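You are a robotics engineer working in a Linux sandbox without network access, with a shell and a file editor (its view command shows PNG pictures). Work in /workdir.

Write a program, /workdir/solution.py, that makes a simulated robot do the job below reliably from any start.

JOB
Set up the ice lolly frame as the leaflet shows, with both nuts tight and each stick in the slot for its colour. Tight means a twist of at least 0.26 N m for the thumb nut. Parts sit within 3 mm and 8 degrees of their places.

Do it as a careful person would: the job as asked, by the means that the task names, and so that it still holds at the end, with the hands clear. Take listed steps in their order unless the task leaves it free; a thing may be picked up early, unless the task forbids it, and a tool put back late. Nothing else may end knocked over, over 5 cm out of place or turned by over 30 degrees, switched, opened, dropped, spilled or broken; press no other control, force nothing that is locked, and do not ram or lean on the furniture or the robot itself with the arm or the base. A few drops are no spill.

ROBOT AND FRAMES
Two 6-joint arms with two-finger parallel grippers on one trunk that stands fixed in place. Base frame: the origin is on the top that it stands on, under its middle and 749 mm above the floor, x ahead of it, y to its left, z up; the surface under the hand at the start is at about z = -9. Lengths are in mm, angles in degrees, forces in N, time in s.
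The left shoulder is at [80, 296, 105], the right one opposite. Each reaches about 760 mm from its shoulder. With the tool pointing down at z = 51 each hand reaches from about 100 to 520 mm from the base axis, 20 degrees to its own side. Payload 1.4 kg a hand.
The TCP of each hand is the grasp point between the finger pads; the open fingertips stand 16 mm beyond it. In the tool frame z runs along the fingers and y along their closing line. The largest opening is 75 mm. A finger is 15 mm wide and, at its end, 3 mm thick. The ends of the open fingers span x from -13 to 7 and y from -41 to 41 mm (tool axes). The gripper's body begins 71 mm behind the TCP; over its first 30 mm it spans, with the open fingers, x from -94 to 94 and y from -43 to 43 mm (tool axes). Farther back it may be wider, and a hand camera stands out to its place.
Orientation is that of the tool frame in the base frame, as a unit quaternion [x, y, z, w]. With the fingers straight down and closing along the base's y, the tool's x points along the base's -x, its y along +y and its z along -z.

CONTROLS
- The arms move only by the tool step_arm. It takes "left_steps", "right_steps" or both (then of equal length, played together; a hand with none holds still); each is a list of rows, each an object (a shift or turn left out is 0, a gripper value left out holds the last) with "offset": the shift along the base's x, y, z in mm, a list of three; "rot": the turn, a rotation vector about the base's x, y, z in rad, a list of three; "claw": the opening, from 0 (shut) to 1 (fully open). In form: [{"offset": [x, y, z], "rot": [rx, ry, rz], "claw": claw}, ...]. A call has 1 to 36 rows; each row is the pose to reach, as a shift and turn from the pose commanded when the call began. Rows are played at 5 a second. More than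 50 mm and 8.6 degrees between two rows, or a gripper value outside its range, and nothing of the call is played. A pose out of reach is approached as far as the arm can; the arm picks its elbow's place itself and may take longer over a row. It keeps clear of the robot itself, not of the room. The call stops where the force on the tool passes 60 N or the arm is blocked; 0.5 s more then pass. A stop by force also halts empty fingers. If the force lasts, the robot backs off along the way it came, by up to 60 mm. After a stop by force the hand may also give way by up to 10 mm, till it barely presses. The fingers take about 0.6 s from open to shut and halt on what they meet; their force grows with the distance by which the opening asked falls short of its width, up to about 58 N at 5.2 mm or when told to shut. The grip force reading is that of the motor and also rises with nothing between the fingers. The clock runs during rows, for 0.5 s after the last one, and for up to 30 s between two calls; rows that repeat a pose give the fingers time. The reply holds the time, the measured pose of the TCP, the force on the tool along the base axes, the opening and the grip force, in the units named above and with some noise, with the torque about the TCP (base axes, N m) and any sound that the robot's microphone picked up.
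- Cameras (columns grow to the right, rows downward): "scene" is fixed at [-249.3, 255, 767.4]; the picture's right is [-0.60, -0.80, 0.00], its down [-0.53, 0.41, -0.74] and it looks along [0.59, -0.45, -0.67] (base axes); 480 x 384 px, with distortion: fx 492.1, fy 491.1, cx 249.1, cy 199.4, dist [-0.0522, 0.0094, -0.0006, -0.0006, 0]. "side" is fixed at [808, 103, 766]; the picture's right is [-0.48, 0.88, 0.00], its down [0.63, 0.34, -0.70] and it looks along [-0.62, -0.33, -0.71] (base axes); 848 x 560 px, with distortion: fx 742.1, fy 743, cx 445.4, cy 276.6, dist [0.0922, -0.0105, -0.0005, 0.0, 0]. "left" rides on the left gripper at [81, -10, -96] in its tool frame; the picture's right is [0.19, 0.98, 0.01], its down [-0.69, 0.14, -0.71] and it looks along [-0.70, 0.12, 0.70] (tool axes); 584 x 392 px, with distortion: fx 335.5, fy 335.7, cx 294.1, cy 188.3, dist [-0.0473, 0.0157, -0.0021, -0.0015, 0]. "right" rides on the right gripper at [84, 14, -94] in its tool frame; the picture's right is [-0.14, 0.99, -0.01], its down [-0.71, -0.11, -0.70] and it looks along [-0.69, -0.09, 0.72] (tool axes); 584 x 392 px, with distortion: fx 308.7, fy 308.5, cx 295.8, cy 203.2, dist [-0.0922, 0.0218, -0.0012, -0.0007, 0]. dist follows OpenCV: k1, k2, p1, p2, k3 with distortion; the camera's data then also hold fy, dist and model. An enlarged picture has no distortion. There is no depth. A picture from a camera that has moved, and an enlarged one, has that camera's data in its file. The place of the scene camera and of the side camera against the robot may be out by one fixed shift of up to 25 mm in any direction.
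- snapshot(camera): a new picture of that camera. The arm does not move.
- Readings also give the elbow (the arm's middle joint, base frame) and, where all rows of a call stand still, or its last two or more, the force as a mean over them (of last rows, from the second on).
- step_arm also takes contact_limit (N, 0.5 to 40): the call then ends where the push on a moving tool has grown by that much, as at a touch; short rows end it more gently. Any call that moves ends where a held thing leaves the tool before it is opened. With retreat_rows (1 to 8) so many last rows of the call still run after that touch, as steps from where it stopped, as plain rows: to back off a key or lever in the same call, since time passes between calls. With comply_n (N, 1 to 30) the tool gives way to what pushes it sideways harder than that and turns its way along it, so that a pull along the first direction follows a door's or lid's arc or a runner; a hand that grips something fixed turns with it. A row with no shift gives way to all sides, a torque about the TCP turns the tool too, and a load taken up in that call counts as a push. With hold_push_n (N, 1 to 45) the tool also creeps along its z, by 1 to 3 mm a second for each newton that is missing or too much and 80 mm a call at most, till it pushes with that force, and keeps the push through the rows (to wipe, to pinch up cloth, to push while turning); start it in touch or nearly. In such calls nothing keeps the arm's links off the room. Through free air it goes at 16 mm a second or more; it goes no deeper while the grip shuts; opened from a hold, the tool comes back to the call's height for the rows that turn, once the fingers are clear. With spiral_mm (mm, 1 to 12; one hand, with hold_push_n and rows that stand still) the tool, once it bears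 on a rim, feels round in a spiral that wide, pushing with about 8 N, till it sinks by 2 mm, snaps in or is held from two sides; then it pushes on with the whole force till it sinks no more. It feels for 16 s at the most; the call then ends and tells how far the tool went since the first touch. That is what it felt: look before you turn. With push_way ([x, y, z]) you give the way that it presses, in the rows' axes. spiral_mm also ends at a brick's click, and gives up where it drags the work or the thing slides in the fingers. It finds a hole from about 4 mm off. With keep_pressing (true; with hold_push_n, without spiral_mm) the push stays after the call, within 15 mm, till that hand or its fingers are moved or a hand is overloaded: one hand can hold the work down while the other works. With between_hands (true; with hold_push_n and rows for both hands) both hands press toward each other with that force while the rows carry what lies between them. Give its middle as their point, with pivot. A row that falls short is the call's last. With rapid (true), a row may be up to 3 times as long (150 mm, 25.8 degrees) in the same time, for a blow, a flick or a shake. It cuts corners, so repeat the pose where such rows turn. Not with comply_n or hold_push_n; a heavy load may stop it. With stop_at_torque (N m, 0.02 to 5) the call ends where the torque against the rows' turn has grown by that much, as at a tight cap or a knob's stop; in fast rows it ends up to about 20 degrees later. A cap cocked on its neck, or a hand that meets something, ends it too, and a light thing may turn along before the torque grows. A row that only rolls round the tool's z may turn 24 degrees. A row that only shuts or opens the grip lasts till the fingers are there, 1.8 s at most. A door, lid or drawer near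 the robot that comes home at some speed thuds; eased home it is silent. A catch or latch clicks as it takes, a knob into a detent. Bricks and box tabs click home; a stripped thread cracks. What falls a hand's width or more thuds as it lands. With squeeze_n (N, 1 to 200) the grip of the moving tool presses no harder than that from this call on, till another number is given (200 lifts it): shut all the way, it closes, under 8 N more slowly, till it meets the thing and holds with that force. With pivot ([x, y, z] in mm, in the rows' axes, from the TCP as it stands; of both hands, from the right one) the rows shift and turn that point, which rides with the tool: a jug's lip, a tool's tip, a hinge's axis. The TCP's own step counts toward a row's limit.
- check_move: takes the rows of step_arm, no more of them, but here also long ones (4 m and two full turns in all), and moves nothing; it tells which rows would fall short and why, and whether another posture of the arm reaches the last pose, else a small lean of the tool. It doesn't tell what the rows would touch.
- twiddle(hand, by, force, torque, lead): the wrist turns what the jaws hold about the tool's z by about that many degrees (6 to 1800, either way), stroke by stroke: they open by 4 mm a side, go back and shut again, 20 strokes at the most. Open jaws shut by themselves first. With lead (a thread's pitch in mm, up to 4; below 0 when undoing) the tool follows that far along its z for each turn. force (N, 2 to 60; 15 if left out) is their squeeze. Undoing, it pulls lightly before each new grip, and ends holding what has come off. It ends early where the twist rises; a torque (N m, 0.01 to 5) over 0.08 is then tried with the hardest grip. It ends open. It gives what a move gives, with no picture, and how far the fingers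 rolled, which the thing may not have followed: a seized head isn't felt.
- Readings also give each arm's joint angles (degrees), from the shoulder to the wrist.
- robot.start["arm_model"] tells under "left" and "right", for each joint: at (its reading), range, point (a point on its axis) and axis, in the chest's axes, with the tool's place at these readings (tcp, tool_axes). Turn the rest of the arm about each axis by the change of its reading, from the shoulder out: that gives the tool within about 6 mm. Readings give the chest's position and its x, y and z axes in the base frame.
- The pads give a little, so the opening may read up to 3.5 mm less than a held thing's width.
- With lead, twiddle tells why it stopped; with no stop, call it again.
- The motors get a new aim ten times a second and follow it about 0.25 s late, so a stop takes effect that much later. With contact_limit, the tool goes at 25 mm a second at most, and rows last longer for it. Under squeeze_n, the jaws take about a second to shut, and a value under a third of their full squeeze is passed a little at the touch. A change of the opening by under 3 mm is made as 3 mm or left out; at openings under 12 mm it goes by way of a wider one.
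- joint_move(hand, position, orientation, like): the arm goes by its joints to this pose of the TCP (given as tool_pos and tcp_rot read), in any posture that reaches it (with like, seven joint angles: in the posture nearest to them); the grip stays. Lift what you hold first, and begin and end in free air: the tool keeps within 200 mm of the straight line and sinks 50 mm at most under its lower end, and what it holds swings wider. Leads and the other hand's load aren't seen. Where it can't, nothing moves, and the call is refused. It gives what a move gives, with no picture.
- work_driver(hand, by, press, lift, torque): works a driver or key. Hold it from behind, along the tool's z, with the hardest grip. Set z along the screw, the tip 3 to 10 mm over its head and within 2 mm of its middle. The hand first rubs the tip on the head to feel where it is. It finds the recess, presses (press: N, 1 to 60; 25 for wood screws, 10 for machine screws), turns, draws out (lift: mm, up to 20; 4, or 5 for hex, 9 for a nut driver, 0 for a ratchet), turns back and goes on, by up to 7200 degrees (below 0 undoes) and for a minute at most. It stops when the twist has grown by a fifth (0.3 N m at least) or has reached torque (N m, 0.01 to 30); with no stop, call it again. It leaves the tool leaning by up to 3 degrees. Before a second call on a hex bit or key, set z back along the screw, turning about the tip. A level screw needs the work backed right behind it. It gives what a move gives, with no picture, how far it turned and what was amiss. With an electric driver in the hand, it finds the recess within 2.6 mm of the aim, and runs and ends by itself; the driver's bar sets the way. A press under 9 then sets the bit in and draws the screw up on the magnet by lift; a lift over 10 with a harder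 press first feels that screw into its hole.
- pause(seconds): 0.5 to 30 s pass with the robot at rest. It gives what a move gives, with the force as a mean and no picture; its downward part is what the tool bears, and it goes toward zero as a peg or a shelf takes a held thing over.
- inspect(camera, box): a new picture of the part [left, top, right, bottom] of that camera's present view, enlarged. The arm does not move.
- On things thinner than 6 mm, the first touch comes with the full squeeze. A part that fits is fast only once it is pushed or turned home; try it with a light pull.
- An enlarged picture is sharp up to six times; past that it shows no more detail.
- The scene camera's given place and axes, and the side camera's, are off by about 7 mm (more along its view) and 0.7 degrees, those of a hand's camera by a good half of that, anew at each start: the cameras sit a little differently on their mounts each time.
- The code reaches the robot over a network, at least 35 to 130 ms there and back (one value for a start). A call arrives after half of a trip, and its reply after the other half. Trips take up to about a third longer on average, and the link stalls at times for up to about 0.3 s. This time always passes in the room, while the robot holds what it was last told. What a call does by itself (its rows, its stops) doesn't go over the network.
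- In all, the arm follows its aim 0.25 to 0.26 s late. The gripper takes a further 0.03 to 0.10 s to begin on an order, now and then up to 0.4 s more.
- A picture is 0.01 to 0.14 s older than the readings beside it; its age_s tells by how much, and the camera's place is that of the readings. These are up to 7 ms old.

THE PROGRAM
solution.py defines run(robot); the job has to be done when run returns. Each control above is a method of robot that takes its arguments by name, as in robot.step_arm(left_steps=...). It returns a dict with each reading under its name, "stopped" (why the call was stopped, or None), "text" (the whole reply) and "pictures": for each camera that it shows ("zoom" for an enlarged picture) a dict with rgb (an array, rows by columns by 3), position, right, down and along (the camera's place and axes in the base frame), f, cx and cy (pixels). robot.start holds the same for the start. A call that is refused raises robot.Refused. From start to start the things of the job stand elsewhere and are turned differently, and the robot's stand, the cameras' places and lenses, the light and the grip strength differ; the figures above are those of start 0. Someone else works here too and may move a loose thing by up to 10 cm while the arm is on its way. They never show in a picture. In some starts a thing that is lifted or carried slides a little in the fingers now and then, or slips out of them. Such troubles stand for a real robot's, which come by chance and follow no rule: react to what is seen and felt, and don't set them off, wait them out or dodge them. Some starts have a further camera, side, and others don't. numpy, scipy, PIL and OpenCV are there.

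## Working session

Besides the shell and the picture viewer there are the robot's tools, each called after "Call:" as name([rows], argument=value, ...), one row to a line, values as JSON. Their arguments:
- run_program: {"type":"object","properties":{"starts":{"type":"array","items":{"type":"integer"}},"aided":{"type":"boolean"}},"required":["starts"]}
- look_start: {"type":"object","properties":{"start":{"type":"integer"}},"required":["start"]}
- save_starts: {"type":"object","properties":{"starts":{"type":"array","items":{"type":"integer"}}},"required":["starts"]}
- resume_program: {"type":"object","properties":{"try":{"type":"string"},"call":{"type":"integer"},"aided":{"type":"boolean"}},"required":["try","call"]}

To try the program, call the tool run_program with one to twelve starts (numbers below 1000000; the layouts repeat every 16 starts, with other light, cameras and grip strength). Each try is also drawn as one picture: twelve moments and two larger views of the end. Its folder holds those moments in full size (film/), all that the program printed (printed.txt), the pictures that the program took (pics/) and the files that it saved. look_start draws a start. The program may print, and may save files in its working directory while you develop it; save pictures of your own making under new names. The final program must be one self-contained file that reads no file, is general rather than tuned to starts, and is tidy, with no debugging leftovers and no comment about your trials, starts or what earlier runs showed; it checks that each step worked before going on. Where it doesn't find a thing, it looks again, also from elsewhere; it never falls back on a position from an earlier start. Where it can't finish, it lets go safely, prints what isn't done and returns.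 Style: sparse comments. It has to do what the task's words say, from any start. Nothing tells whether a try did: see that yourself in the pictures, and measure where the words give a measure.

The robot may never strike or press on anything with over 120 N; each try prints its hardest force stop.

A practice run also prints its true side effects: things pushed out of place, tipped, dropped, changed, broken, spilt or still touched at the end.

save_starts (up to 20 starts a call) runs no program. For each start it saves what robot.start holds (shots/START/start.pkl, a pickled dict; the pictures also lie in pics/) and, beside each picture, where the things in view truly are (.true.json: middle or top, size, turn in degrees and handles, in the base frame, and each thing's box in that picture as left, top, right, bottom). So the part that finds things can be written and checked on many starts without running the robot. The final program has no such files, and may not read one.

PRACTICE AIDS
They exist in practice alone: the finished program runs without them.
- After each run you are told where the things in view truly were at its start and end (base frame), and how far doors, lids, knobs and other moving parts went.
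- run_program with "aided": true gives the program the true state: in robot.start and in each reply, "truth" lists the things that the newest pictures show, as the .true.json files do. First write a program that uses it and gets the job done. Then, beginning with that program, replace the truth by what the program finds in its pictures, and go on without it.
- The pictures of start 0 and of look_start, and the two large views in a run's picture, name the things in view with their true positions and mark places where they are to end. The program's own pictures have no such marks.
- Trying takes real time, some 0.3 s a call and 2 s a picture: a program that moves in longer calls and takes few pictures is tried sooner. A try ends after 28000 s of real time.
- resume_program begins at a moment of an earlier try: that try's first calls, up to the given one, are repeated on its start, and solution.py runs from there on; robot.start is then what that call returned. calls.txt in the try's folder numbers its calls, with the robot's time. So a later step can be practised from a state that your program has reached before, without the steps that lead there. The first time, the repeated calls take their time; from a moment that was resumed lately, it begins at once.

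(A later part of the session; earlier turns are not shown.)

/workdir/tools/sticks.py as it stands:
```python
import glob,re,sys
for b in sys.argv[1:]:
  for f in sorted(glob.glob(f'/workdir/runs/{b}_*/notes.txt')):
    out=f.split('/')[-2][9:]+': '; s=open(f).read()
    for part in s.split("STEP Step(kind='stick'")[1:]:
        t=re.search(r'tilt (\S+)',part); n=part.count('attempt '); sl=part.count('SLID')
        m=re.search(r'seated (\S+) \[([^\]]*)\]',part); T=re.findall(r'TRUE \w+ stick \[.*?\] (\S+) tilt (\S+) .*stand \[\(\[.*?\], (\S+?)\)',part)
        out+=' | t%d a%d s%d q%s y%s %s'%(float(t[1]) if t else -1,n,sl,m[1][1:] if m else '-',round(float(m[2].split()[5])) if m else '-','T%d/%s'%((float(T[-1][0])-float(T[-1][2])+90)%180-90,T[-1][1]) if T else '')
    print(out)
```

```bash
cd /workdir; cat src/a_geom.py; cat src/d_motion.py
```

```text
"""Sets up the ice lolly frame: rack, moulds, cover, thumb nuts, then the sticks as the leaflet shows.

Lengths are in mm and angles in degrees. Poses are 4 x 4 matrices in a frame that has the base's x and y
and the table top at z = 0. Each arm is calibrated against the parts with its own hand camera.
"""
from collections import Counter, namedtuple
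from contextlib import suppress
from functools import cached_property
from itertools import combinations, product
from operator import itemgetter

import cv2
import numpy as np
from numpy.linalg import inv, norm
from scipy.ndimage import gaussian_filter1d, maximum_filter
from scipy.spatial import ConvexHull
from scipy.spatial.transform import Rotation

# Nominal sizes of the kit; its common scale is measured.
POST_X, POST_TOP, RACK_Z, MOULD_Z, COVER_Z, COVER_TOP, STICK_Z = 143, 114.4, 64, 14, 91, 101, 39
NUT_Z, PITCH = 107.6, 1.25
PLACES = 42 * (np.arange(6) - 2.5)
HUES = {"red": 2, "yellow": 46, "green": 138, "blue": 222}
COLOURS = ("red", "yellow", "green")
PLATES, SMALL = ("rack", "cover"), ("mould", "nut", "stick")
# Shares of a part's outline that a picture has to bear out.
SEEN, GLIMPSED = 0.62, 0.47
first = itemgetter(0)


class Trouble(Exception):
    """A step did not work."""


class Hopeless(Trouble):
    """A step did not work, and trying it again will not help."""


class Blocked(Trouble):
    """The hand met something on its way."""


class Lost(Trouble):
    def __init__(self, thing):
        super().__init__(f"the {thing} is not where it should be")
        self.thing = thing


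# ---------------------------------------------------------------- geometry

def frame(shift=(0, 0, 0), turn=(0, 0, 0)):
    shift, turn = np.broadcast_arrays(np.array(shift, float), np.radians(turn))
    pose = np.tile(np.eye(4), shift.shape[:-1] + (1, 1))
    pose[..., :3, :3] = Rotation.from_rotvec(turn.reshape(-1, 3).copy()).as_matrix().reshape(shift.shape + (3,))
    pose[..., :3, 3] = shift
    return pose


def twist(x):
    return frame(x[..., :3], x[..., 3:])


def untwist(pose):
    turn = Rotation.from_matrix(pose[..., :3, :3].reshape(-1, 3, 3)).as_rotvec(degrees=True)
    return np.concatenate([pose[..., :3, 3], turn.reshape(pose.shape[:-2] + (3,))], -1)


def spin(angle):
    return frame(turn=np.multiply.outer(angle, (0, 0, 1)))


def up(height):
    return frame(np.multiply.outer(height, (0, 0, 1)))


def carry(pose, points):
    return np.asarray(points) @ pose[..., :3, :3].swapaxes(-1, -2) + pose[..., None, :3, 3]


def heading(vector):
    return np.degrees(np.arctan2(vector[..., 1], vector[..., 0]))


def lean(pose):
    return np.degrees(np.arccos(np.clip(pose[2, 2], -1, 1)))


def between(a, b, step, turn=6):
    """Poses along the straight way from a to b, without a."""
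    shift, rot = b[:3, 3] - a[:3, 3], untwist(inv(a) @ b)[3:]
    n = int(max(norm(shift) / step, norm(rot) / turn)) + 1
    part = np.arange(1, n + 1)[:, None] / n
    return frame(part * shift) @ a @ frame(turn=part * rot)


# Edge samples are rows of: point, tangent, how far the visible edge may lie from it.

def line(a, b, slack, step=4.0):
    a, b = np.array(a, float), np.array(b, float)
    n = max(3, int(norm(b - a) / step))
    part = (np.arange(n)[:, None] + 0.7) / (n + 0.4)
    return np.c_[a + part * (b - a), np.tile([*(b - a) / norm(b - a), slack], (n, 1))]


def ring(x, z, radius, slack=0.05):
    a = np.linspace(0, 2 * np.pi, int(16 + radius), endpoint=False)
    return np.c_[x + radius * np.cos(a), radius * np.sin(a), z + 0 * a, -np.sin(a), np.cos(a), 0 * a, slack + 0 * a]


def oblong(x, z, a, b, slack=0.05, step=2.5):
    corners = [(x - a, -b, z), (x + a, -b, z), (x + a, b, z), (x - a, b, z)]
    return np.vstack([line(corners[i - 1], corners[i], slack, step) for i in range(4)])


class Solid:
    """A convex body."""

    def __init__(self, corners, edges=()):
        self.corners = np.array(corners, float)
        self.planes = np.unique(ConvexHull(self.corners).equations.round(5), axis=0)
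        self.fixed = np.vstack([np.zeros((0, 7)), *edges])

    def edges(self, eye):
        return self.fixed

    def distance(self, points):
        return (points @ self.planes[:, :3].T + self.planes[:, 3]).max(-1)

    def hides(self, eye, points, grow):
        outside = self.planes[:, :3] @ eye + self.planes[:, 3] - grow
        rate = (points - eye) @ self.planes[:, :3].T + 1e-9
        cross = -outside / rate
        return np.where(rate < 0, cross, 0).max(-1) < np.where(rate > 0, cross, 1).min(-1)


def block(a, b, z0, z1, slack=None, step=4.0, x=0):
    corners = list(product((x - a, x + a), (-b, b), (z0, z1)))
    if slack is None:
        return Solid(corners)
    edges = [oblong(x, z1, a, b, slack, step), oblong(x, z0, a, b, slack + 0.5, 2.5 * step)]
    if z1 - z0 > 15:
        edges += [line(low, high, slack, step) for low, high in zip(corners[::2], corners[1::2])]
    return Solid(corners, edges)


class Round(Solid):
    def __init__(self, z0, z1, r0, r1=None, x=0, rims=(0.3, 0.05), slack=0.05):
        self.x, self.slack, self.ends = x, slack, ((z0, r0), (z1, r1 or r0))
        angles = np.linspace(0, 2 * np.pi, 16, endpoint=False)
        super().__init__([(x + r * np.cos(a), r * np.sin(a), z) for z, r in self.ends for a in angles],
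                         [ring(x, z, r, rim) for (z, r), rim in zip(self.ends, rims) if rim])

    def edges(self, eye):
        (z0, r0), (z1, r1) = self.ends
        away = eye[:2] - (self.x, 0)
        cosine = (r0 + (r1 - r0) * (eye[2] - z0) / (z1 - z0)) / norm(away)
        if z1 - z0 < 6 or abs(cosine) > 0.95:
            return self.fixed
        sides = np.arctan2(away[1], away[0]) + np.arccos(cosine) * np.array([-1, 1])
        return np.vstack([self.fixed] + [line(*[(self.x + r * np.cos(a), r * np.sin(a), z) for z, r in self.ends],
                                              self.slack, 2.5) for a in sides])


class Rounded(Solid):
    """A block with rounded edges, of which only the skyline shows."""

    def __init__(self, a, b, z0, z1, radius):
        core = np.array(list(product((radius - a, a - radius), (radius - b, b - radius), (z0 + radius, z1 - radius))))
        ways = np.array([way for way in product((-1, 0, 1), repeat=3) if any(way)])
        bulges = radius * ways / norm(ways, axis=1, keepdims=True)
        outward = np.sign(core - core.mean(0))
        super().__init__([c + bulge for c, out in zip(core, outward) for bulge in bulges if (bulge * out >= 0).all()])
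        lines = [(line(core[i], core[i | bit], 0.05, 2), outward[i] + outward[i | bit])
                 for i in range(8) for bit in (1, 2, 4) if not i & bit]
        self.radius, self.spines = radius, np.vstack([samples for samples, _ in lines])
        self.outward = np.vstack([np.tile(out, (len(samples), 1)) for samples, out in lines])

    def edges(self, eye):
        normals = np.cross(self.spines[:, 3:6], self.spines[:, :3] - eye)
        normals *= np.sign((normals * self.outward).sum(1, keepdims=True)) / norm(normals, axis=1, keepdims=True)
        edges = np.c_[self.spines[:, :3] + self.radius * normals, self.spines[:, 3:]]
        return edges[(normals * self.outward >= 0).all(1)]


PAGE = frame(turn=(60, 0, 0))
PLAN_VIEW = PAGE @ frame((151.2, 69.2, 0))
PLAN_SCALE = 0.289


def page_lines():
    ends = [((u, 12.5, 0), (u, 275, 0)) for u in (-201, -100.6, 0, 100.6, 201)]
    ends += [((-201, w, 0), (201, w, 0)) for w in (12.5, 143.7, 275, 306.5)]
    ends += [((u, 5, 0), (u, 306, 0)) for u in (-210, 210)]
    plan = [line(*carry(PLAN_VIEW, [(-45, w, 0), (45, w, 0)]), 0.8) for w in (-10, 10)]
    return plan + [line(*carry(PAGE, pair), 0.8, 8) for pair in ends]


POST_HOLES = [ring(x, 10, 4.65) for x in (-POST_X, POST_X)]
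SHAPES = {
    "stand": ([block(156, 34, 0, 8, 0.5, 5)] + [solid for x in (-POST_X, POST_X) for solid in (
        Round(8, 64, 8, x=x), Round(64, 100, 3.9, x=x, rims=()), Round(100, 113.4, 4, x=x, rims=(0.2, 0.3), slack=0.1))], []),
    "rack": ([block(155.9, 23.9, 0, 10, 0.2)], POST_HOLES + [ring(x, 10, 16.25, 0.1) for x in PLACES]),
    "cover": ([block(156, 24, 0, 10, 0.05)] + [block(5, 2.5, 5, 19, x=x) for x in PLACES[2:4]],
              POST_HOLES + [oblong(x, 10, 7, 3.5) for x in PLACES[[0, 1, 4, 5]]]),
    "mould": ([Round(0, 60, 12.55, 15.5, rims=(), slack=0.15), Round(60, 63, 19.26, rims=(0.3, 0.2)), Round(63, 77, 16.5)],
              [ring(0, 77, 13.3)]),
    "nut": ([Round(4, 15.85, 13.5, rims=(0.6, 0.05), slack=0.4)], [ring(0, 15.85, 4.3)]),
    "stick": ([Rounded(5, 1.5, 4, 63, 0.2), Rounded(13, 7, 62, 65, 1), Rounded(7, 3, 63, 100, 1.9), block(2.7, 0.8, 0, 4)],
              [oblong(0, 0, 2.7, 0.8, 0.15, 1)]),
    "holder": ([block(104, 16, 0, 36), block(104, 24, 0, 6)], []),
    "leaflet": ([Solid([(x, y, z) for x in (-210, 210) for y, z in ((0, 0), (153.3, 265.5), (190, 0))])], page_lines()),
}

ANY_WAY, TWO_WAYS = np.arange(0, 360, 10), np.array([0, 180])
# The ways a part can lie on a level surface, each with the turns in which it looks different.
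RESTS = {
    "stand": [(frame(), np.arange(0, 180, 4))],
    "rack": [(frame(), np.arange(0, 180, 4))],
    "cover": [(frame(), np.arange(0, 180, 4))],
    "mould": [(frame(), [0]), (frame((-42, 0, 12.5), (0, 83.6, 0)), ANY_WAY), (frame((0, 0, 77), (0, 180, 0)), [0])],
    "nut": [(frame(), [0]), (frame((-10, 0, 13.5), (0, 90, 0)), ANY_WAY[::2])],
    "stick": [(frame((-60, 0, 1.5), (0, 85.2, 0)) @ spin(90), ANY_WAY), (frame((-60, 0, 5), (0, 83, 0)), ANY_WAY)],
}


class Thing:
    """A part. Its seat is its pose on its base: a hand, the stand, or None for the table. Its source is where it was gripped."""

    def __init__(self, kind, pose, colour=None):
        self.kind, self.colour, self.base, self.seat, self.source = kind, colour, None, pose, pose
        self.solids, self.marks = SHAPES[kind]

    @property
    def pose(self):
        return self.base.pose @ self.seat if self.base else self.seat

    @pose.setter
    def pose(self, pose):
        self.seat = inv(self.base.pose) @ pose if self.base else pose

    def rest_on(self, base):
        self.base, self.pose = base, self.pose

    def __str__(self):
        return f"{self.colour} {self.kind}" if self.colour else self.kind


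# Cross-sections of a finger: tool z, its far edge in tool x, its thickness.
FINGER = ((16, -6, 3), (-5, -24, 7), (-25, -41, 12), (-40, -54, 18), (-56, -97, 26), (-65, -97, 26))


def finger_corners(width, side, sections):
    return [(x, side * (width / 2 + y), z) for z, far, thick in sections for x in (far, 7) for y in (0, thick)]


def hand_solids(width):
    fingers = [Solid(finger_corners(width, side, part)) for side in (-1, 1) for part in (FINGER[:4], FINGER[3:])]
    return fingers + [block(53, max(45, width / 2 + 28), -95, -62, x=-45)]


def hand_balls(width, camera):
    """The hand's surface as rows of centre and radius, in the tool frame."""
    heights, fars, thicks = np.array(FINGER[::-1]).T
    balls = []
    for z in (16, 12, 8, 3, -3, -10, -18, -27, -36, -46, -56):
        far, thick = np.interp(z, heights, fars), np.interp(z, heights, thicks)
        xs = np.linspace(far, 7, int((7 - far) / (6 if z > 0 else 11)) + 1)
        for side in (-1, 1):
            balls += [(x, side * (width / 2 + thick), z, 0) for x in xs] + [(x, side * width / 2, z, 0) for x in (far, 7)]
    balls += [(x, y, -77, 15) for x in np.linspace(-85, -5, 5) for y in (-34, -11, 11, 34)]
    balls += [(-44, 0, z, 42) for z in (-120, -170)]
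    balls += [(*camera + (9, 0, -9), 21), (camera[0] / 2, camera[1] / 2, camera[2] - 14, 14)]
    return np.array(balls)


# ---------------------------------------------------------------- free motion

TRUNK = [Round(0, 80, 60), Solid([(x + dx, dy, z) for x, z in ((-10, 80), (-110, 500)) for dx in (-35, 35) for dy in (-30, 30)])]
ARM_FOOT = [block(38, 102, 0, 20), Round(20, 150, 48)]
PARKED = np.array([-50.0, -30, 95, 80, 90, 0])


class Mover:
    """Moves the arms clear of the things, the robot and each other."""

    def __init__(self, world, arms):
        self.world, self.arms = world, arms
        self.postures = world.random.uniform((-115, -45, 35, 25, 35, -112), (115, 55, 150, 85, 145, 112), (9000, 6))
        self.visited, self.blanks = {arm: [arm.q] for arm in arms}, {}

    def skin(self, thing):
        points = np.vstack([part for solid in thing.solids for part in (solid.corners[::2], solid.fixed[::3, :3])])
        return points * self.world.scale

    def balls(self, arm, width):
        balls = hand_balls(width, arm.mount[:3, 3])
        if thing := arm.held:
            balls = np.vstack([balls, np.pad(carry(thing.seat, self.skin(thing)), ((0, 0), (0, 1)))])
        return balls

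    def gaps(self, points, radii, ignore):
        """For each set of balls, the least distance to the things and to the robot's fixed parts."""
        radii = np.broadcast_to(radii, points.shape[:-1])
        gaps = np.full(radii.shape, 30.0)
        bodies = [(self.world.placing(t), t.solids) for t in self.world.things if t not in ignore]
        bodies += [(np.eye(4), TRUNK)] + [(frame((*a.points[0, :2], 0)), ARM_FOOT) for a in self.arms]
        for placing, solids in bodies:
            corners = carry(placing, np.vstack([solid.corners for solid in solids]))
            near = np.maximum(corners.min(0) - points, points - corners.max(0)).max(-1) < radii + 30
            local = carry(inv(placing), points[near])
            gaps[near] = np.minimum(gaps[near], np.min([solid.distance(local) for solid in solids], 0) - radii[near])
        return gaps.min(1)

    def clearance(self, arm, q, balls, ignore=()):
        """For each posture, the least distance from the balls to anything but the table."""
        tools, _, joints = arm.true_chain(q)
        points, radii = carry(tools, balls[:, :3]), balls[:, 3]
        gaps = self.gaps(points, radii, [arm.held, *ignore])
        other = next(a for a in self.arms if a is not arm)
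        tool, _, bends = other.true_chain(other.q)
        limbs = [(joints[:, 1:2], joints[:, 2:3], 38), (bends[1], bends[2], 60), (bends[2], bends[3], 70),
                 (bends[3], tool[:3, 3], 110)]
        for a, b, radius in limbs:
            part = np.clip(((points - a) * (b - a)).sum(-1, keepdims=True) / ((b - a) ** 2).sum(-1, keepdims=True), 0, 1)
            gaps = np.minimum(gaps, (norm(points - a - part * (b - a), axis=-1) - radius - radii).min(1))
        return gaps

    def headroom(self, arm, q, balls):
        """Height of the lowest ball, and the distance kept from the row of leaning leaflets."""
        points = carry(arm.true_chain(q)[0], balls[:, :3])
        leaflets = self.world.all("leaflet")
        local = carry(inv(leaflets[0].pose if leaflets else frame((320, 0, 0), (0, 0, -90))), points)
        beside = np.clip(abs(local[..., 0]) - 300, 0, 80) * bool(leaflets)
        ahead = 0.5 * local[..., 2] - 0.87 * (local[..., 1] + beside)
        return (points[..., 2] - balls[:, 3]).min(-1), (ahead - balls[:, 3]).min(-1)

    def lookouts(self, arm):
        """Postures that are well above everything."""
        height, ahead = self.headroom(arm, self.postures, self.balls(arm, arm.width)[::-3])
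        return self.postures[(height > (150 if arm.calibrated else 170)) & (ahead > 20)]

    def route(self, arm, goal, width):
        balls = self.balls(arm, max(arm.width, width or 0))
        ends = np.array([arm.aim, goal])
        wanted = np.minimum((14, 120, 10), np.min([self.clearance(arm, ends, balls), *self.headroom(arm, ends, balls)], 1) - 2)

        def free(a, b):
            path = arm.sweep(a, b, 10, 3)
            return (np.min([self.clearance(arm, path, balls), *self.headroom(arm, path, balls)], 1) > wanted).all()

        if free(*ends):
            return [goal]
        for spread in (8, 16, 30):
            shifts = self.world.random.normal(size=(40, 6)) * spread * (0.3, 1, 1, 1, 1, 0.6) + spread * np.array([0, -1, 0, -1, 0, 0])
            for shift in shifts[np.argsort(norm(shifts, axis=1))]:
                for stops in (ends.mean(0)[None] + shift, ends + shift):
                    stops = [ends[0], *np.clip(stops, arm.limits[0] + 2, arm.limits[1] - 2), goal]
                    if all(free(a, b) for a, b in zip(stops, stops[1:])):
                        return stops[1:]
        raise Trouble(f"no free way for the {arm.side} arm")

    def travel(self, arm, goal, width=None):
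        stops = [arm.aim, *self.route(arm, goal, width)]
        pace = (22, 5.5) if arm.held else (32, 7.5)
        path = np.vstack([arm.aim] + [arm.sweep(a, b, *pace) for a, b in zip(stops, stops[1:])])
        eased = np.vstack([0.7 * path[0] + 0.3 * path[1], path[1:-1], 0.3 * path[-2] + 0.7 * goal, goal])
        arm.run(eased, width)
        if abs(arm.q - goal).max() > 4:
            note("short", arm.q, goal, arm.reply["text"][:200])  #D
            arm.aim, arm.doubt = arm.q.copy(), 3
            raise Trouble(f"the {arm.side} arm fell short")
        arm.trim()

    def draw_back(self, arm):
        """Lifts the hand and draws it toward its own shoulder."""
        folded = np.array([arm.q[0], -20, 95, 72, 90, arm.q[5]])
        arm.run(arm.sweep(arm.aim, folded, 20), 0)
        self.blanks[arm] = arm.look()

    def park(self, arm):
        if abs(arm.aim - PARKED).max() > 1:
            self.travel(arm, PARKED)

    def make_way(self, arm):
        self.park(next(a for a in self.arms if a is not arm))

    def vantage(self, arm, points, weights=1.0, novelty=0.3):
        """Goes where the camera shows most of the points, from a new side if it can, and looks."""
        postures, blank = self.lookouts(arm), self.blanks[arm]
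        some = self.world.random.permutation(len(points))[:150]
        points, weights = points[some], np.broadcast_to(weights, len(points))[some]
        cameras = arm.true_chain(postures)[0] @ arm.eye()
        local = carry(inv(cameras), points)
        pixels, distance = blank.project(carry(blank.pose, local))[0], norm(local, axis=-1)
        seen = blank.inside(pixels, 12) & blank.at(blank.clear, pixels)
        steep = (cameras[:, None, 2, 3] - points[:, 2]) / distance
        worth = seen * np.minimum(1, 380 / distance) ** 2 * np.minimum(1, steep / 0.65) ** 2
        apart = norm((postures[:, None] - self.visited[arm]) / (40, 30, 30, 20, 25, 60), axis=-1)
        marks = worth @ weights / max((worth @ weights).max(), 1e-6) + novelty * np.minimum(apart.min(1) / 3, 1)
        marks -= abs(postures - arm.q).max(1) / 1500 + (apart.min(1) < 0.3)
        best = postures[np.argsort(-marks)[:60]]
        best = best[self.clearance(arm, best, self.balls(arm, arm.width)) > 25]
        if not len(best):
            raise Trouble(f"the {arm.side} arm has nowhere to look from")
        self.visited[arm].append(best[0])
        self.travel(arm, best[0], None if arm.held else 0)
        return arm.look()
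```

```bash
cd /workdir; cat src/c_vision.py; cat build.py
```

```text
# ---------------------------------------------------------------- vision

class View:
    """A picture of a hand camera, with the state of its arm."""

    def __init__(self, picture, arm):
        self.rgb, self.f, self.centre = picture["rgb"], picture["f"], np.array([picture["cx"], picture["cy"]])
        self.size = np.array(self.rgb.shape[1::-1])
        self.arm, self.play, self.hand = arm, arm.play, hand_solids(arm.width)
        self.q = arm.solve(picture_pose(picture) @ inv(arm.mount), arm.q, arm.chain)[0]
        self.pose = arm.true_chain(self.q, self.play)[0] @ arm.eye()

    def project(self, points):
        local = carry(inv(self.pose), points)
        depth = np.maximum(local[..., 2], 1)
        return local[..., :2] / depth[..., None] * self.f + self.centre, depth

    def inside(self, pixels, border=3):
        return ((pixels > border) & (pixels < self.size - 1 - border)).all(-1)

    def rays(self, pixels):
        return np.c_[(pixels - self.centre) / self.f, np.ones(len(pixels))]

    def on_level(self, pixels, z):
        rays = self.rays(pixels) @ self.pose[:3, :3].T
        return self.pose[:3, 3] + rays * (z - self.pose[2, 3]) / np.minimum(rays[:, 2:], -0.01)

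    def at(self, image, pixels):
        x, y = np.moveaxis(np.clip(pixels + 0.5, 0, self.size - 1).astype(int), -1, 0)
        return image[y, x]

    def behind_hand(self, points):
        eye = self.arm.eye()
        local = carry(eye @ inv(self.pose), points)
        return np.any([solid.hides(eye[:3, 3], local, 1.2 if self.arm.calibrated else 4) for solid in self.hand], 0)

    @cached_property
    def clear(self):
        """Where the picture shows the room and not the hand."""
        grid = np.stack(np.meshgrid(*(np.arange(2, n, 5) for n in self.size)), -1)
        hidden = self.behind_hand(carry(self.pose, 400 * self.rays(grid.reshape(-1, 2))))
        return cv2.resize(np.uint8(hidden.reshape(grid.shape[:2])), tuple(self.size.tolist())) == 0

    @property
    def smooth(self):
        return cv2.GaussianBlur(self.rgb.astype(np.float32), (0, 0), 0.9)

    @cached_property
    def paint(self):
        """For each colour, how clearly each pixel has it."""
        hue, saturation, value = cv2.split(cv2.cvtColor(self.smooth / 255, cv2.COLOR_RGB2HSV))
        strong = np.clip((saturation - 0.35) / 0.2, 0, 1) * (value > 0.1)
        width = {"red": 18, "yellow": 14, "green": 45, "blue": 30}
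        return {name: np.float16(strong * np.clip((width[name] - abs((hue - h + 180) % 360 - 180)) / 6, 0, 1))
                for name, h in HUES.items()}

    @cached_property
    def edge_distance(self):
        """Distance to the nearest edge in quarter pixels, for each of twelve directions."""
        gx, gy = (cv2.Sobel(self.smooth, cv2.CV_32F, i, 1 - i) for i in (1, 0))
        best = (gx ** 2 + gy ** 2).argmax(2)[..., None]
        gx, gy = (np.take_along_axis(g, best, 2)[..., 0] * 8 for g in (gx, gy))
        noise = max(float(np.percentile(np.hypot(gx, gy), 35)), 20)
        edges = cv2.Canny(gx.astype(np.int16), gy.astype(np.int16), 2.2 * noise, 4 * noise, L2gradient=True) > 0
        along = np.degrees(np.arctan2(gy, gx)) + 90
        masks = (np.uint8(~(edges & (abs((along - a + 90) % 180 - 90) < 19))) for a in range(0, 180, 15))
        return np.array([cv2.convertScaleAbs(cv2.distanceTransform(mask, cv2.DIST_L2, 3), alpha=4) for mask in masks])

    def trace(self, edges, moves=np.eye(4)):
        """Pixels, directions and pixels per mm of edge samples."""
        pixels, depth = self.project(carry(moves, edges[:, :3]))
        along = self.project(carry(moves, edges[:, :3] + 0.1 * edges[:, 3:6]))[0] - pixels
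        return pixels, along / (norm(along, axis=-1, keepdims=True) + 1e-9), self.f / depth

    def agreement(self, edges, reach, moves=np.eye(4)):
        pixels, along, zoom = self.trace(edges, moves)
        x, y = np.moveaxis(np.clip(pixels + 0.5, 0, self.size - 1).astype(int), -1, 0)
        distance = self.edge_distance[np.round(heading(along) / 15).astype(int) % 12, y, x] / 4
        return np.where(self.inside(pixels), 1 - np.minimum(distance / np.hypot(reach, (0.45 + edges[:, 6]) * zoom), 1) ** 2, 0.25)

    def match(self, edges, reach):
        """Finds the picture's edge across each sample: the samples found, their pixels, normals and spreads."""
        pixels, along, zoom = self.trace(edges)
        normals, slack = along[:, ::-1] * (-1, 1), edges[:, 6] * zoom
        steps = np.arange(-12, 12.1, 0.5)
        grid = pixels[:, None] + steps[:, None] * normals[:, None]
        image = self.rgb.astype(np.float32)
        profile = sum(cv2.remap(image, np.float32(grid + shift * along[:, None]), None, cv2.INTER_LINEAR,
                                borderMode=cv2.BORDER_REPLICATE) for shift in (-1.2, 0, 1.2)) / 3
        slope = norm(gaussian_filter1d(profile, 1.5, axis=1, order=1), axis=2)
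        before, peak, after = slope[:, :-2], slope[:, 1:-1], slope[:, 2:]
        near = steps[1:-1] / np.hypot(reach, 1.5 * slack)[:, None]
        merit = np.sqrt(peak) * np.exp(-near ** 2) * ((peak > before) & (peak >= after) & (peak > 1.3) & (abs(near) < 1.3))
        found = np.flatnonzero(merit.max(1) > 0)
        best = merit.argmax(1)[found]
        a, b, c = before[found, best], peak[found, best], after[found, best]
        offset = steps[best + 1] + 0.25 * (a - c) / (a - 2 * b + c)
        return found, pixels[found] + offset[:, None] * normals[found], normals[found], np.hypot(0.25, slack[found])

    def residuals(self, points, pixels, normals, spread, reach=0):
        """Robustly weighted misses of matched points, and their slopes against a shift of each point."""
        now, depth = self.project(points)
        miss = ((now - pixels) * normals).sum(1)
        slope = np.c_[self.f * normals, -((now - self.centre) * normals).sum(1)] / depth[:, None] @ self.pose[:3, :3].T
        weight = 0.4 / spread / np.sqrt(1 + miss ** 2 / (spread ** 2 + (reach / 3) ** 2))
        return miss * weight, slope * weight[:, None]


def about(origin, points, slope):
    """Slopes against a shift and a turn about the origin."""
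    return np.c_[slope, np.radians(np.cross(points - origin, slope))]


class World:
    """What stands on the table, and how it is told from pictures."""

    def __init__(self):
        self.things, self.scale = [], 1.0
        self.random = np.random.default_rng(1)

    def all(self, kind):
        return [thing for thing in self.things if thing.kind == kind]

    def size(self, thing):
        return 1.0 if thing.kind == "leaflet" else self.scale

    def placing(self, thing):
        return thing.pose @ np.diag([self.size(thing)] * 3 + [1])

    def corners(self, thing):
        return carry(self.placing(thing), np.vstack([solid.corners for solid in thing.solids]))

    def middle(self, thing):
        return self.corners(thing).mean(0)

    def rests(self, kind):
        return [frame(rest[:3, 3] * (self.scale - 1)) @ rest for rest, _ in RESTS[kind]]

    def level(self, thing):
        """Lays a thing squarely on the table if it nearly lies so; tells whether it does."""
        for rest in self.rests(thing.kind):
            middle, top = self.middle(thing), thing.pose[:3, :3] @ rest[2, :3]
            turn = np.degrees(np.cross(top, (0, 0, 1)))
            pose = frame(middle, turn) @ frame(-middle) @ thing.pose
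            if top[2] > 0 and norm(turn) < (1.5 if thing.kind in PLATES else 3 + lean(rest) / 12) and (pose - rest)[2, 3] < 3.5:
                thing.pose = up((rest - pose)[2, 3]) @ pose
                return True
        return False

    def hidden(self, eye, points, things, grow):
        hidden = np.zeros(len(points), bool)
        for thing in things:
            local = carry(inv(self.placing(thing)), np.vstack([eye, points]))
            for solid in thing.solids:
                hidden |= solid.hides(local[0], local[1:], grow)
        return hidden

    def outline(self, view, thing, alone=False):
        """The edge samples that the view should show of a thing and of what rests on it."""
        parts = [thing] + [t for t in self.things if t.base is thing and not alone]
        return np.vstack([self.own_outline(view, part, self.things) for part in parts])

    def own_outline(self, view, thing, others):
        eye, placing = view.pose[:3, 3], self.placing(thing)
        edges = np.vstack([solid.edges(carry(inv(placing), [eye])[0]) for solid in thing.solids] + thing.marks)
        edges = np.c_[carry(placing, edges[:, :3]), edges[:, 3:6] @ thing.pose[:3, :3].T, edges[:, 6]]
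        edges = edges[view.inside(view.project(edges[:, :3])[0])]
        if len(edges):
            edges = edges[~(view.behind_hand(edges[:, :3]) | self.hidden(eye, edges[:, :3], [thing], -0.1))]
            edges = edges[~self.hidden(eye, edges[:, :3], [other for other in others if other is not thing], 0.8)]
        return edges

    def best_views(self, views, thing, count):
        return sorted(views, key=lambda view: -len(self.outline(view, thing)) / norm((view.pose - thing.pose)[:3, 3]))[:count]

    def quality(self, views, thing):
        """The share of a thing's outline that the views bear out; None if they hardly show its place."""
        marks = np.concatenate([view.agreement(self.outline(view, thing), 2) for view in views])
        return marks.mean() if len(marks) >= 20 else None

    def out_of_step(self, view, thing):
        """Tells whether a plate's end belies its pose, as when each hole has been matched with its neighbour."""
        edges = self.outline(view, thing)
        end = (abs(carry(inv(self.placing(thing)), edges[:, :3])[:, 0]) > 130) & (abs(edges[:, 3:6] @ thing.pose[:3, 0]) < 0.99)
        return end.sum() > 10 and view.agreement(edges[end], 2).mean() < GLIMPSED

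    def search(self, clouds, pivot, root):
        """The motion, about the pivot and within the spread given by root, that best lays samples on edges."""
        clouds = [(view, self.random.permutation(edges)[:max(50, 170 // len(clouds))]) for view, edges in clouds]

        def moves(z):
            return pivot @ twist(z @ root.T) @ inv(pivot)

        def score(z, reach):
            move = moves(z)
            marks = np.concatenate([view.agreement(edges, reach, move) for view, edges in clouds], -1)
            return marks.mean(-1) - 0.003 * (z ** 2).sum(-1)

        drift = 1000 * np.concatenate([view.trace(edges, moves(np.eye(6) / 1000))[0] - view.trace(edges)[0]
                                       for view, edges in clouds], 1)
        ways, gains, _ = np.linalg.svd(drift.reshape(6, -1) / np.sqrt(drift.shape[1]), full_matrices=False)
        reach = 3.0
        while (count := np.maximum(1, 6 * gains / reach).prod()) > 3000:
            reach *= 1.2
        z = np.vstack([np.zeros(6), 1.3 * self.random.normal(size=(int(100 + 2 * count), 6)) * (gains > reach / 6) @ ways.T])
        marks = score(z, 1.5 * reach)
        marks[0] = 1
        keep = int(np.clip(count / 20, 6, 60))
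        while reach > 0.7:
            z = z[np.argsort(-marks)[:keep]]
            steps = self.random.normal(size=(len(z), 36, 6)) * np.minimum(0.4, 0.45 * reach / (gains + 1e-6)) @ ways.T
            steps[:, 0] = 0
            marks = score(z[:, None] + steps, max(2, 1.2 * reach))
            z, marks = z + steps[np.arange(len(z)), marks.argmax(1)], marks.max(1)
            reach, keep = 0.72 * reach, max(4, int(0.7 * keep))
        return moves(z[marks.argmax()])

    def fit(self, views, thing, spread, pivot=None, alone=False):
        """Moves a thing to where the views show it, within the spread of shifts and turns about the pivot."""
        pivot, prior, spread = thing.pose if pivot is None else pivot, thing.pose, np.array(spread, float)
        clouds = [(view, edges) for view in views if len(edges := self.outline(view, thing)) >= 8]
        if not clouds:
            return 0
        thing.pose = self.search(clouds, pivot, np.diag(spread)) @ prior
        axes = np.kron(np.eye(2), pivot[:3, :3])
        for reach in (3.5, 2.5, 1.5):
            matches = []
            for view, _ in clouds:
                if len(edges := self.outline(view, thing, alone)):
                    found, *seen = view.match(edges, reach)
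                    matches.append((view, carry(inv(thing.pose), edges[found, :3]), seen))
            for _ in range(4):
                x = untwist(inv(pivot) @ thing.pose @ inv(prior) @ pivot)
                curve, pull = np.diag(spread ** -2), x / spread ** 2
                for view, local, seen in matches:
                    points = carry(thing.pose, local)
                    miss, slope = view.residuals(points, *seen, reach)
                    slope = about((pivot @ twist(x))[:3, 3], points, slope) @ axes
                    curve, pull = curve + slope.T @ slope, pull + slope.T @ miss
                thing.pose = pivot @ twist(x - np.linalg.solve(curve, pull)) @ inv(pivot) @ prior
        thing.sd = np.sqrt(np.diag(inv(curve)))  #D
        return self.quality(views, thing) or 0

    def fit_around(self, views, thing, spread):
        """Fits about the thing's middle; where its pattern repeats, also at the neighbouring matches."""
        pitch, fits = 100.6 if thing.kind == "leaflet" else 42 * self.scale, []
        steps = (0,) if thing.kind in SMALL else (0, -1, 1, -2, 2)
        for thing.pose in thing.pose @ frame(np.outer(steps, (pitch, 0, 0))):
            pivot = frame(self.middle(thing), (0, 0, heading(thing.pose[:3, 0])))
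            fits.append((self.fit(views, thing, spread, pivot), thing.pose))
        quality, thing.pose = max(fits, key=first)
        return quality

    def tint(self, views, thing):
        """How far the views show a stick's colour where it should be; 1 for other things."""
        if not thing.colour:
            return 1
        spine = carry(self.placing(thing), [(0, 0, z) for z in range(40, 100, 5)])
        return min(1, 0.25 + max(float(view.at(view.paint[thing.colour], view.project(spine)[0]).mean()) for view in views))

    def confirm(self, views, thing):
        """The quality of a small part's pose in views that may disagree a little."""
        pose, marks = thing.pose, []
        for view in views:
            marks.append(self.fit([view], thing, (1.2, 1.2, 1.2, 0.7, 0.7, 0.7), frame(self.middle(thing))))
            thing.pose = pose
        return max(np.mean(marks) - 0.08, self.quality(views, thing) or 0) * self.tint(views, thing)

    def scan(self, view, thing, places, attitudes):
        """Likenesses of a thing that the view's edges suggest within 30 mm of the places, in any of the attitudes."""
        steps = np.arange(-30, 30, 3)
        moves, found = frame([(x, y, 0) for x in steps for y in steps]), []
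        for place in places:
            best = (0, None)
            for pose in frame(place) @ attitudes:
                edges = self.own_outline(view, Thing(thing.kind, pose), [])
                if len(edges) >= 25:
                    marks = view.agreement(self.random.permutation(edges)[:60], 4, moves).mean(1)
                    likeness = Thing(thing.kind, moves[marks.argmax()] @ pose, thing.colour)
                    best = max(best, (marks.max() * self.tint([view], likeness), likeness), key=first)
            if best[0] > 0.45:
                marks = view.agreement(self.own_outline(view, best[1], self.things), 4)
                found.append((marks.sum() / (len(marks) + 20), best[1]))
        return [likeness for mark, likeness in sorted(found, key=first, reverse=True) if mark > 0.3]

    def spots(self, views, kind, colour, grid):
        """Places on the grid where the views show the dark or coloured patch of a small part, best first."""
        total, count = np.zeros(grid.shape[:2]), np.zeros(grid.shape[:2])
        if kind == "stick":
            inner, outer = np.array([(0, 0, z) for z in range(46, 104, 5)]), np.array([(0, 0, z) for z in (24, 112, 118)])
        else:
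            z, r_in, r_out = (77, 9, 16.5) if kind == "mould" else (13, 9, 24)
            inner, outer = ring(0, z, r_in)[::3, :3], ring(0, z, r_out)[::4, :3]
        for view in views:
            near = view.inside(view.project(grid + self.scale * inner[0])[0])
            if not near.any():
                continue
            pixels, depth = view.project(grid[near][:, None] + self.scale * np.vstack([inner, outer]))
            seen = (view.inside(pixels) & view.at(view.clear, pixels) & (depth < 1.9 * view.f)).all(-1)
            values = view.at(view.paint[colour] if colour else view.smooth.max(2), pixels)
            within, around = values[..., :len(inner)], values[..., len(inner):]
            if colour:
                mark = within.mean(-1) - 0.5 * around.mean(-1)
            else:
                mark = 1 - np.percentile(within, 80, axis=-1) / (np.percentile(around, 25, axis=-1) + 1)
            total[near] += seen * np.maximum(mark, 0)
            count[near] += seen
        marks = total / (count + 0.7)
        peaks = (marks == maximum_filter(marks, 9)) & (marks > (0.25 if colour else 0.12))
        return grid[peaks][np.argsort(-marks[peaks])]


class Calibration:
    """Fits the errors of one arm, the kit's scale and the places of the things to that arm's pictures."""

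    def __init__(self, world, arm, anchored):
        self.world, self.arm, self.anchored = world, arm, anchored
        self.views, self.matches, self.jitter = [], [], np.zeros((0, 6))
        self.covariance = np.diag(SPREAD ** 2)
        self.anchors = {thing: thing.pose for thing in world.things}

    def cameras(self, views, jitter):
        """Camera poses, and their shifts and turns (own axes) against the arm's errors and the joints' jitter."""
        q, play = np.array([view.q for view in views]) + jitter, np.array([view.play for view in views])

        def poses(change):
            errors = self.arm.errors + change[6:]
            return self.arm.true_chain(q + change[:6], play, errors)[0] @ self.arm.eye(errors)

        now = poses(np.zeros(6 + SPREAD.size))
        slopes = 1000 * np.stack([untwist(inv(now) @ poses(change)) for change in np.eye(6 + SPREAD.size) / 1000], -1)
        return now, slopes[..., 6:], slopes[..., :6]

    def landmarks(self):
        return [thing for thing in self.world.things if thing.kind != "holder" and not thing.base]

    def measure(self, view, reach):
        matches = []
        for thing in self.landmarks():
            edges = self.world.outline(view, thing)
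            if len(edges) >= 12 and view.agreement(edges, reach + 1).mean() > 0.4:
                found, *seen = view.match(edges, reach)
                matches.append((thing, carry(inv(self.world.placing(thing)), edges[found, :3]), seen))
        return matches

    def add(self, view):
        """Takes a picture in if the known things are found in it."""
        edges = np.vstack([self.world.outline(view, thing) for thing in self.landmarks()])
        if len(edges) < 60:
            return False
        slope, expected = self.cameras([view], 0)[1][0], view.pose
        loose = 3 if len(self.views) < 3 else 0.7
        root = np.linalg.cholesky(slope @ self.covariance @ slope.T + np.diag([loose] * 3 + [loose / 5] * 3) ** 2)
        move = self.world.search([(view, edges)], view.pose, root)
        view.pose = inv(move) @ view.pose
        edges = np.vstack([self.world.outline(view, thing) for thing in self.landmarks()])
        note("calib view", len(self.views), len(edges), view.agreement(edges, 3).mean(), untwist(inv(expected) @ view.pose))  #D
        if len(edges) < 60 or view.agreement(edges, 3).mean() < 0.55:
            view.pose = expected
            return False
        self.views.append(view)
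        self.jitter = np.vstack([self.jitter, np.zeros(6)])
        self.matches.append(self.measure(view, 3))
        self.adjust((300, 30, 3))
        self.matches[-1] = self.measure(view, 2)
        self.adjust((2, 1))
        return True

    def polish(self):
        self.matches = [self.measure(view, 1.8) for view in self.views]
        self.adjust((1, 0, 0))

    def adjust(self, reaches):
        world, things, n = self.world, self.landmarks(), SPREAD.size
        first_view = n + 1 + 3 * len(things)
        spread = np.r_[SPREAD, 1e-5 if self.anchored else 0.05, np.full(3 * len(things), 0.7 if self.anchored else 20),
                       np.full(self.jitter.size, 0.05)]
        for reach in reaches:
            poses, by_error, by_jitter = self.cameras(self.views, self.jitter)
            strayed = [np.r_[(t.pose - self.anchors[t])[:2, 3], untwist(t.pose @ inv(self.anchors[t]))[5]]
                       if self.anchored else np.zeros(3) for t in things]
            curve = np.diag(spread ** -2)
            pull = curve @ np.r_[self.arm.errors, 0 if self.anchored else world.scale - 1, np.ravel(strayed), self.jitter.ravel()]
            for i, (view, matches) in enumerate(zip(self.views, self.matches)):
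                view.pose = poses[i]
                for thing, local, seen in matches:
                    points, origin = carry(world.placing(thing), local), thing.pose[:3, 3]
                    miss, slope = view.residuals(points, *seen, reach)
                    camera = -about(view.pose[:3, 3], points, slope) @ np.kron(np.eye(2), view.pose[:3, :3])
                    growth = (slope * (points - origin)).sum(1) / world.scale * (thing.kind != "leaflet")
                    rows = np.c_[camera @ by_error[i], growth, about(origin, points, slope)[:, (0, 1, 5)], camera @ by_jitter[i]]
                    at = np.r_[:n + 1, n + 1 + 3 * things.index(thing) + np.arange(3), first_view + 6 * i + np.arange(6)]
                    curve[np.ix_(at, at)] += rows.T @ rows
                    pull[at] += rows.T @ miss
            covariance = inv(curve)
            step = -covariance @ pull
            self.covariance = covariance[:n, :n]
            self.arm.errors = self.arm.errors + step[:n]
            world.scale += step[n]
            self.jitter = self.jitter + step[first_view:].reshape(-1, 6)
            for thing, (x, y, yaw) in zip(things, step[n + 1:first_view].reshape(-1, 3)):
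                origin = thing.pose[:3, 3]
                thing.pose = frame(origin + (x, y, 0), (0, 0, yaw)) @ frame(-origin) @ thing.pose
        for view, pose in zip(self.views, self.cameras(self.views, self.jitter)[0]):
            view.pose = pose
import glob, sys, base64
def source(final=False, extra=(), state=None):
    s = "".join(open(f).read() for f in sorted(glob.glob("/workdir/src/*.py")))
    if final:
        return "".join(l for l in s.splitlines(True) if not l.rstrip().endswith("#D"))
    dev = open("/workdir/tools/dev.py").read()
    if state:
        dev = dev.replace("STATE = None  # STATE", "import base64\nSTATE = pickle and [pickle.loads(base64.b64decode(x)) for x in %r]" % [base64.b64encode(open(f, "rb").read()) for f in state])
    return s + "".join(open(f).read() for f in extra) + dev
if __name__ == "__main__":
    st = [a for a in sys.argv[1:] if a.endswith(".pkl")]
    open("/workdir/solution.py", "w").write(source("final" in sys.argv, [a for a in sys.argv[1:] if a.endswith(".py")], st))
```

```bash
cd /workdir; ls runs | awk -F_ '{print $1}' | uniq -c | tail -12; python3 tools/sticks.py 027 028 029 | cut -c1-260
```

```text
      8 022
      8 023
      1 024
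      1 025
      1 026
     10 027
      1 028
      1 029
      1 030
     10 031
      1 032
      1 033
100:  | t30 a1 s0 q.97 y0 T0/0 | t20 a1 s1 q.95 y0 T0/0 | t30 a1 s0 q.97 y1 T1/0 | t30 a3 s1 q.97 y0 T0/0 | t20 a1 s2 q.96 y1 T1/0 | t20 a1 s0 q.97 y0 T1/0
101:  | t20 a1 s1 q.97 y0 T0/0 | t30 a1 s1 q.97 y2 T2/0 | t20 a1 s0 q.96 y0 T0/0 | t20 a1 s0 q.96 y0 T0/0 | t20 a1 s0 q.96 y0 T0/0 | t20 a1 s0 q.96 y0 T1/0
102:  | t20 a1 s1 q.93 y0 T0/0 | t20 a1 s1 q.95 y0 T0/0 | t20 a4 s2 q.95 y0 T0/0 | t20 a7 s5 q.94 y0 T0/0 | t20 a1 s2 q.94 y0 T0/0 | t20 a1 s1 q.94 y-4 T-1/0
103:  | t30 a3 s0 q.97 y0 T0/0 | t20 a6 s2 q.97 y0 T0/0 | t20 a1 s0 q.97 y0 T0/0 | t20 a1 s0 q.97 y0 T0/0 | t20 a6 s2 q.97 y0 T0/0 | t20 a3 s2 q.98 y0 T0/0
104:  | t30 a1 s1 q.98 y0 T1/0 | t20 a1 s2 q.94 y-1 T1/0 | t20 a1 s0 q.95 y1 T2/0 | t20 a1 s1 q.93 y1 T2/0 | t20 a1 s1 q.93 y-2 T0/0 | t20 a1 s2 q.94 y-4 T1/0
106: 
107:  | t20 a1 s0 q.97 y0 T0/0 | t20 a1 s0 q.95 y0 T0/0 | t20 a3 s1 q.96 y1 T0/0 | t20 a1 s0 q.96 y0 T0/0 | t20 a1 s0 q.95 y0 T0/0 | t10 a1 s0 q.95 y0 T0/0
110:  | t30 a1 s1 q.96 y6 T6/0 | t20 a1 s1 q.94 y1 T1/0 | t20 a1 s1 q.92 y-1 T1/0 | t20 a3 s3 q.97 y0 T0/0 | t20 a1 s0 q.95 y0 T0/0 | t20 a1 s1 q.96 y-4 T-4/0
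34:  | t30 a1 s0 q.97 y0 T0/0 | t20 a1 s0 q.94 y1 T0/0 | t20 a1 s0 q.96 y0 T0/0 | t20 a1 s0 q.96 y0 T0/0 | t20 a1 s0 q.94 y0 T0/0 | t20 a1 s1 q.95 y0 T0/0
57:  | t20 a1 s0 q.96 y0 T1/0 | t20 a1 s1 q.97 y0 T1/0 | t20 a1 s0 q.96 y0 T1/0 | t20 a1 s0 q.96 y0 T1/0 | t20 a1 s1 q.96 y1 T1/0 | t20 a1 s1 q.97 y0 T1/0
```

```bash
cd /workdir; f=runs/027_start110/notes.txt; n=$(grep -n "STEP Step(kind='stick'" $f | head -1 | cut -d: -f1); sed -n "${n},$((n+26))p" $f | cut -c1-220; echo; n=$(grep -n "STEP Step(kind='stick'" $f | tail -1 | cut -d: -f1); sed -n "${n},$((n+26))p" $f | cut -c1-220
```

```text
542 STEP Step(kind='stick', colour='green', x=np.float64(-105.0), z=39, entry=101) [0.0, 0.49, 0.0, 0.46]
542 pick green stick right [ 287.59 -440.71    6.15    0.95    1.18   90.5 ] tilt 30.00
544    sight green stick 0.86 [ 0.12 -0.67 -0.02 -1.41  0.56 -3.21]
546    sight green stick 0.84 [ 0.48 -0.14 -0.04  0.04  0.05 -1.19]
548    sight green stick 0.84 [-1.51  0.42 -0.05  0.29  0.74  1.67]
549    settle 1 [-0.53 -0.33 -0.18 -0.54 -0.35 -0.16]
550    shut 13.60 [-0.36 -0.03  0.71 -0.05 -0.11 -0.17] [ 0.33  0.02  0.02  0.   -0.04  0.03]
552    hold green stick 13.60 [0.79 0.77 0.73] [ 1.82  0.16 -0.36  0.47 -0.06 -0.27] 
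554    hold green stick 13.60 [0.81 0.82 0.79] [ 2.58  0.34 -0.68  0.26  1.33  0.19] SLID
555    stand 0.92 [ 0.52  0.52  0.18 -0.    0.01  0.01] [0.09 0.29 0.31 0.02 0.02 0.02]
556   attempt 0
558    hold green stick 13.60 [0.86 0.84 0.82] [ 0.01  0.03 -0.46  0.07  0.03  0.13] 
560    settle 1 [ 0.38 -0.55 -0.37  0.38 -0.55 -0.37]
562    hold green stick 13.60 [0.9  0.87 0.85] [ 0.37 -0.05 -0.22 -0.02 -0.01  0.21] 
562    entered [  0.16  -0.1  -11.65   0.16  -0.1  -11.65] [ 2.2   0.6   0.7  -0.02  0.    0.04]
563    down [-0.38 -0.91 -0.04  0.12  0.18  0.16] [ 0.9   1.4   1.5  -0.03  0.    0.02]
566    seated 0.96 [ 0.28  0.22 -1.12 -0.08  0.44  5.63]
566       TRUE green stick [315.0, -114.0, 87.0] -85.00 tilt 0 [36.0, 139.0] off [-2.3 -2.6 -3.3] stand [([313.0, -222.0, 55.0], -91.0)]
566 CHECKPOINT 566
566 STEP Step(kind='stick', colour='yellow', x=np.float64(-63.0), z=39, entry=101) [0.0, 0.52, 0.0, 0.53]
566 pick yellow stick right [ 392.31 -441.28    6.15    1.17    0.45   90.34] tilt 20.00
568    sight yellow stick 0.79 [ 0.93  0.44 -0.09 -1.66  0.54 -2.13]
570    sight yellow stick 0.74 [-1.32  0.48 -0.04  0.13  0.63 -1.12]
572    sight yellow stick 0.71 [ 1.11  1.15  0.    0.73 -0.48  2.42]
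573    settle 1 [-0.1   0.35 -0.75 -0.1   0.31 -0.73]
574    shut 13.90 [-0.06  0.22  0.15  0.12 -0.   -0.08] [ 0.68 -0.74  0.63 -0.01  0.02  0.01]
576    hold yellow stick 13.90 [0.79 0.77 0.72] [ 1.62  0.19 -1.31 -0.03 -0.04 -0.58] 

670 STEP Step(kind='stick', colour='green', x=np.float64(105.0), z=39, entry=101) [0.0, 0.52]
670 pick green stick right [ 322.53 -440.85    6.15    1.12    0.86   90.49] tilt 20.00
672    sight green stick 0.84 [ 1.38  1.05 -0.07 -0.66 -0.   -2.84]
674    sight green stick 0.83 [-0.82 -1.91 -0.07 -1.3   0.38  0.99]
676    sight green stick 0.80 [ 0.54  1.32 -0.09  0.8  -0.36  0.01]
678    settle 2 [-1.02 -0.29 -1.   -1.02 -0.29 -1.01]
679    shut 13.60 [-0.98  0.22  0.22  0.12  0.1  -0.01] [ 0.59  0.06  0.27  0.02 -0.01  0.01]
681    hold green stick 13.60 [0.82 0.78 0.76] [ 2.13 -0.27 -1.07 -0.7  -0.05 -0.66] 
683    hold green stick 13.60 [0.84 0.8  0.85] [ 2.52 -0.01 -1.32 -0.72  0.64 -0.91] SLID
684    stand 0.91 [ 0.91 -0.51 -1.46  0.    0.    0.  ] [0.04 0.08 0.1  0.02 0.02 0.02]
685   attempt 0
687    hold green stick 13.60 [0.87 0.85 0.83] [ 0.35  0.12 -0.03 -0.05  0.01 -0.06] 
688    settle 0 [ 0.64 -0.55  0.81  0.64 -0.55  0.81]
690    hold green stick 13.60 [0.94 0.91 0.89] [ 0.14 -0.04  0.07 -0.   -0.02 -0.06] 
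690    entered [  0.22   0.76 -13.56   0.22   0.76 -13.56] [ 3.3   0.1   3.2   0.    0.07 -0.04]
691    down [ 0.33 -0.21  0.05  0.02 -0.03  0.12] [ 2.3  -0.4   7.9   0.    0.11  0.05]
694    seated 0.96 [-0.04 -0.85 -0.05 -0.06  0.5  -4.23]
694       TRUE green stick [312.0, -331.0, 87.0] -95.00 tilt 0 [36.0, 139.0] off [-3.2 -3.  -2.7] stand [([313.0, -222.0, 55.0], -91.0)]
695 real 1966.82 cpu 131.28
```

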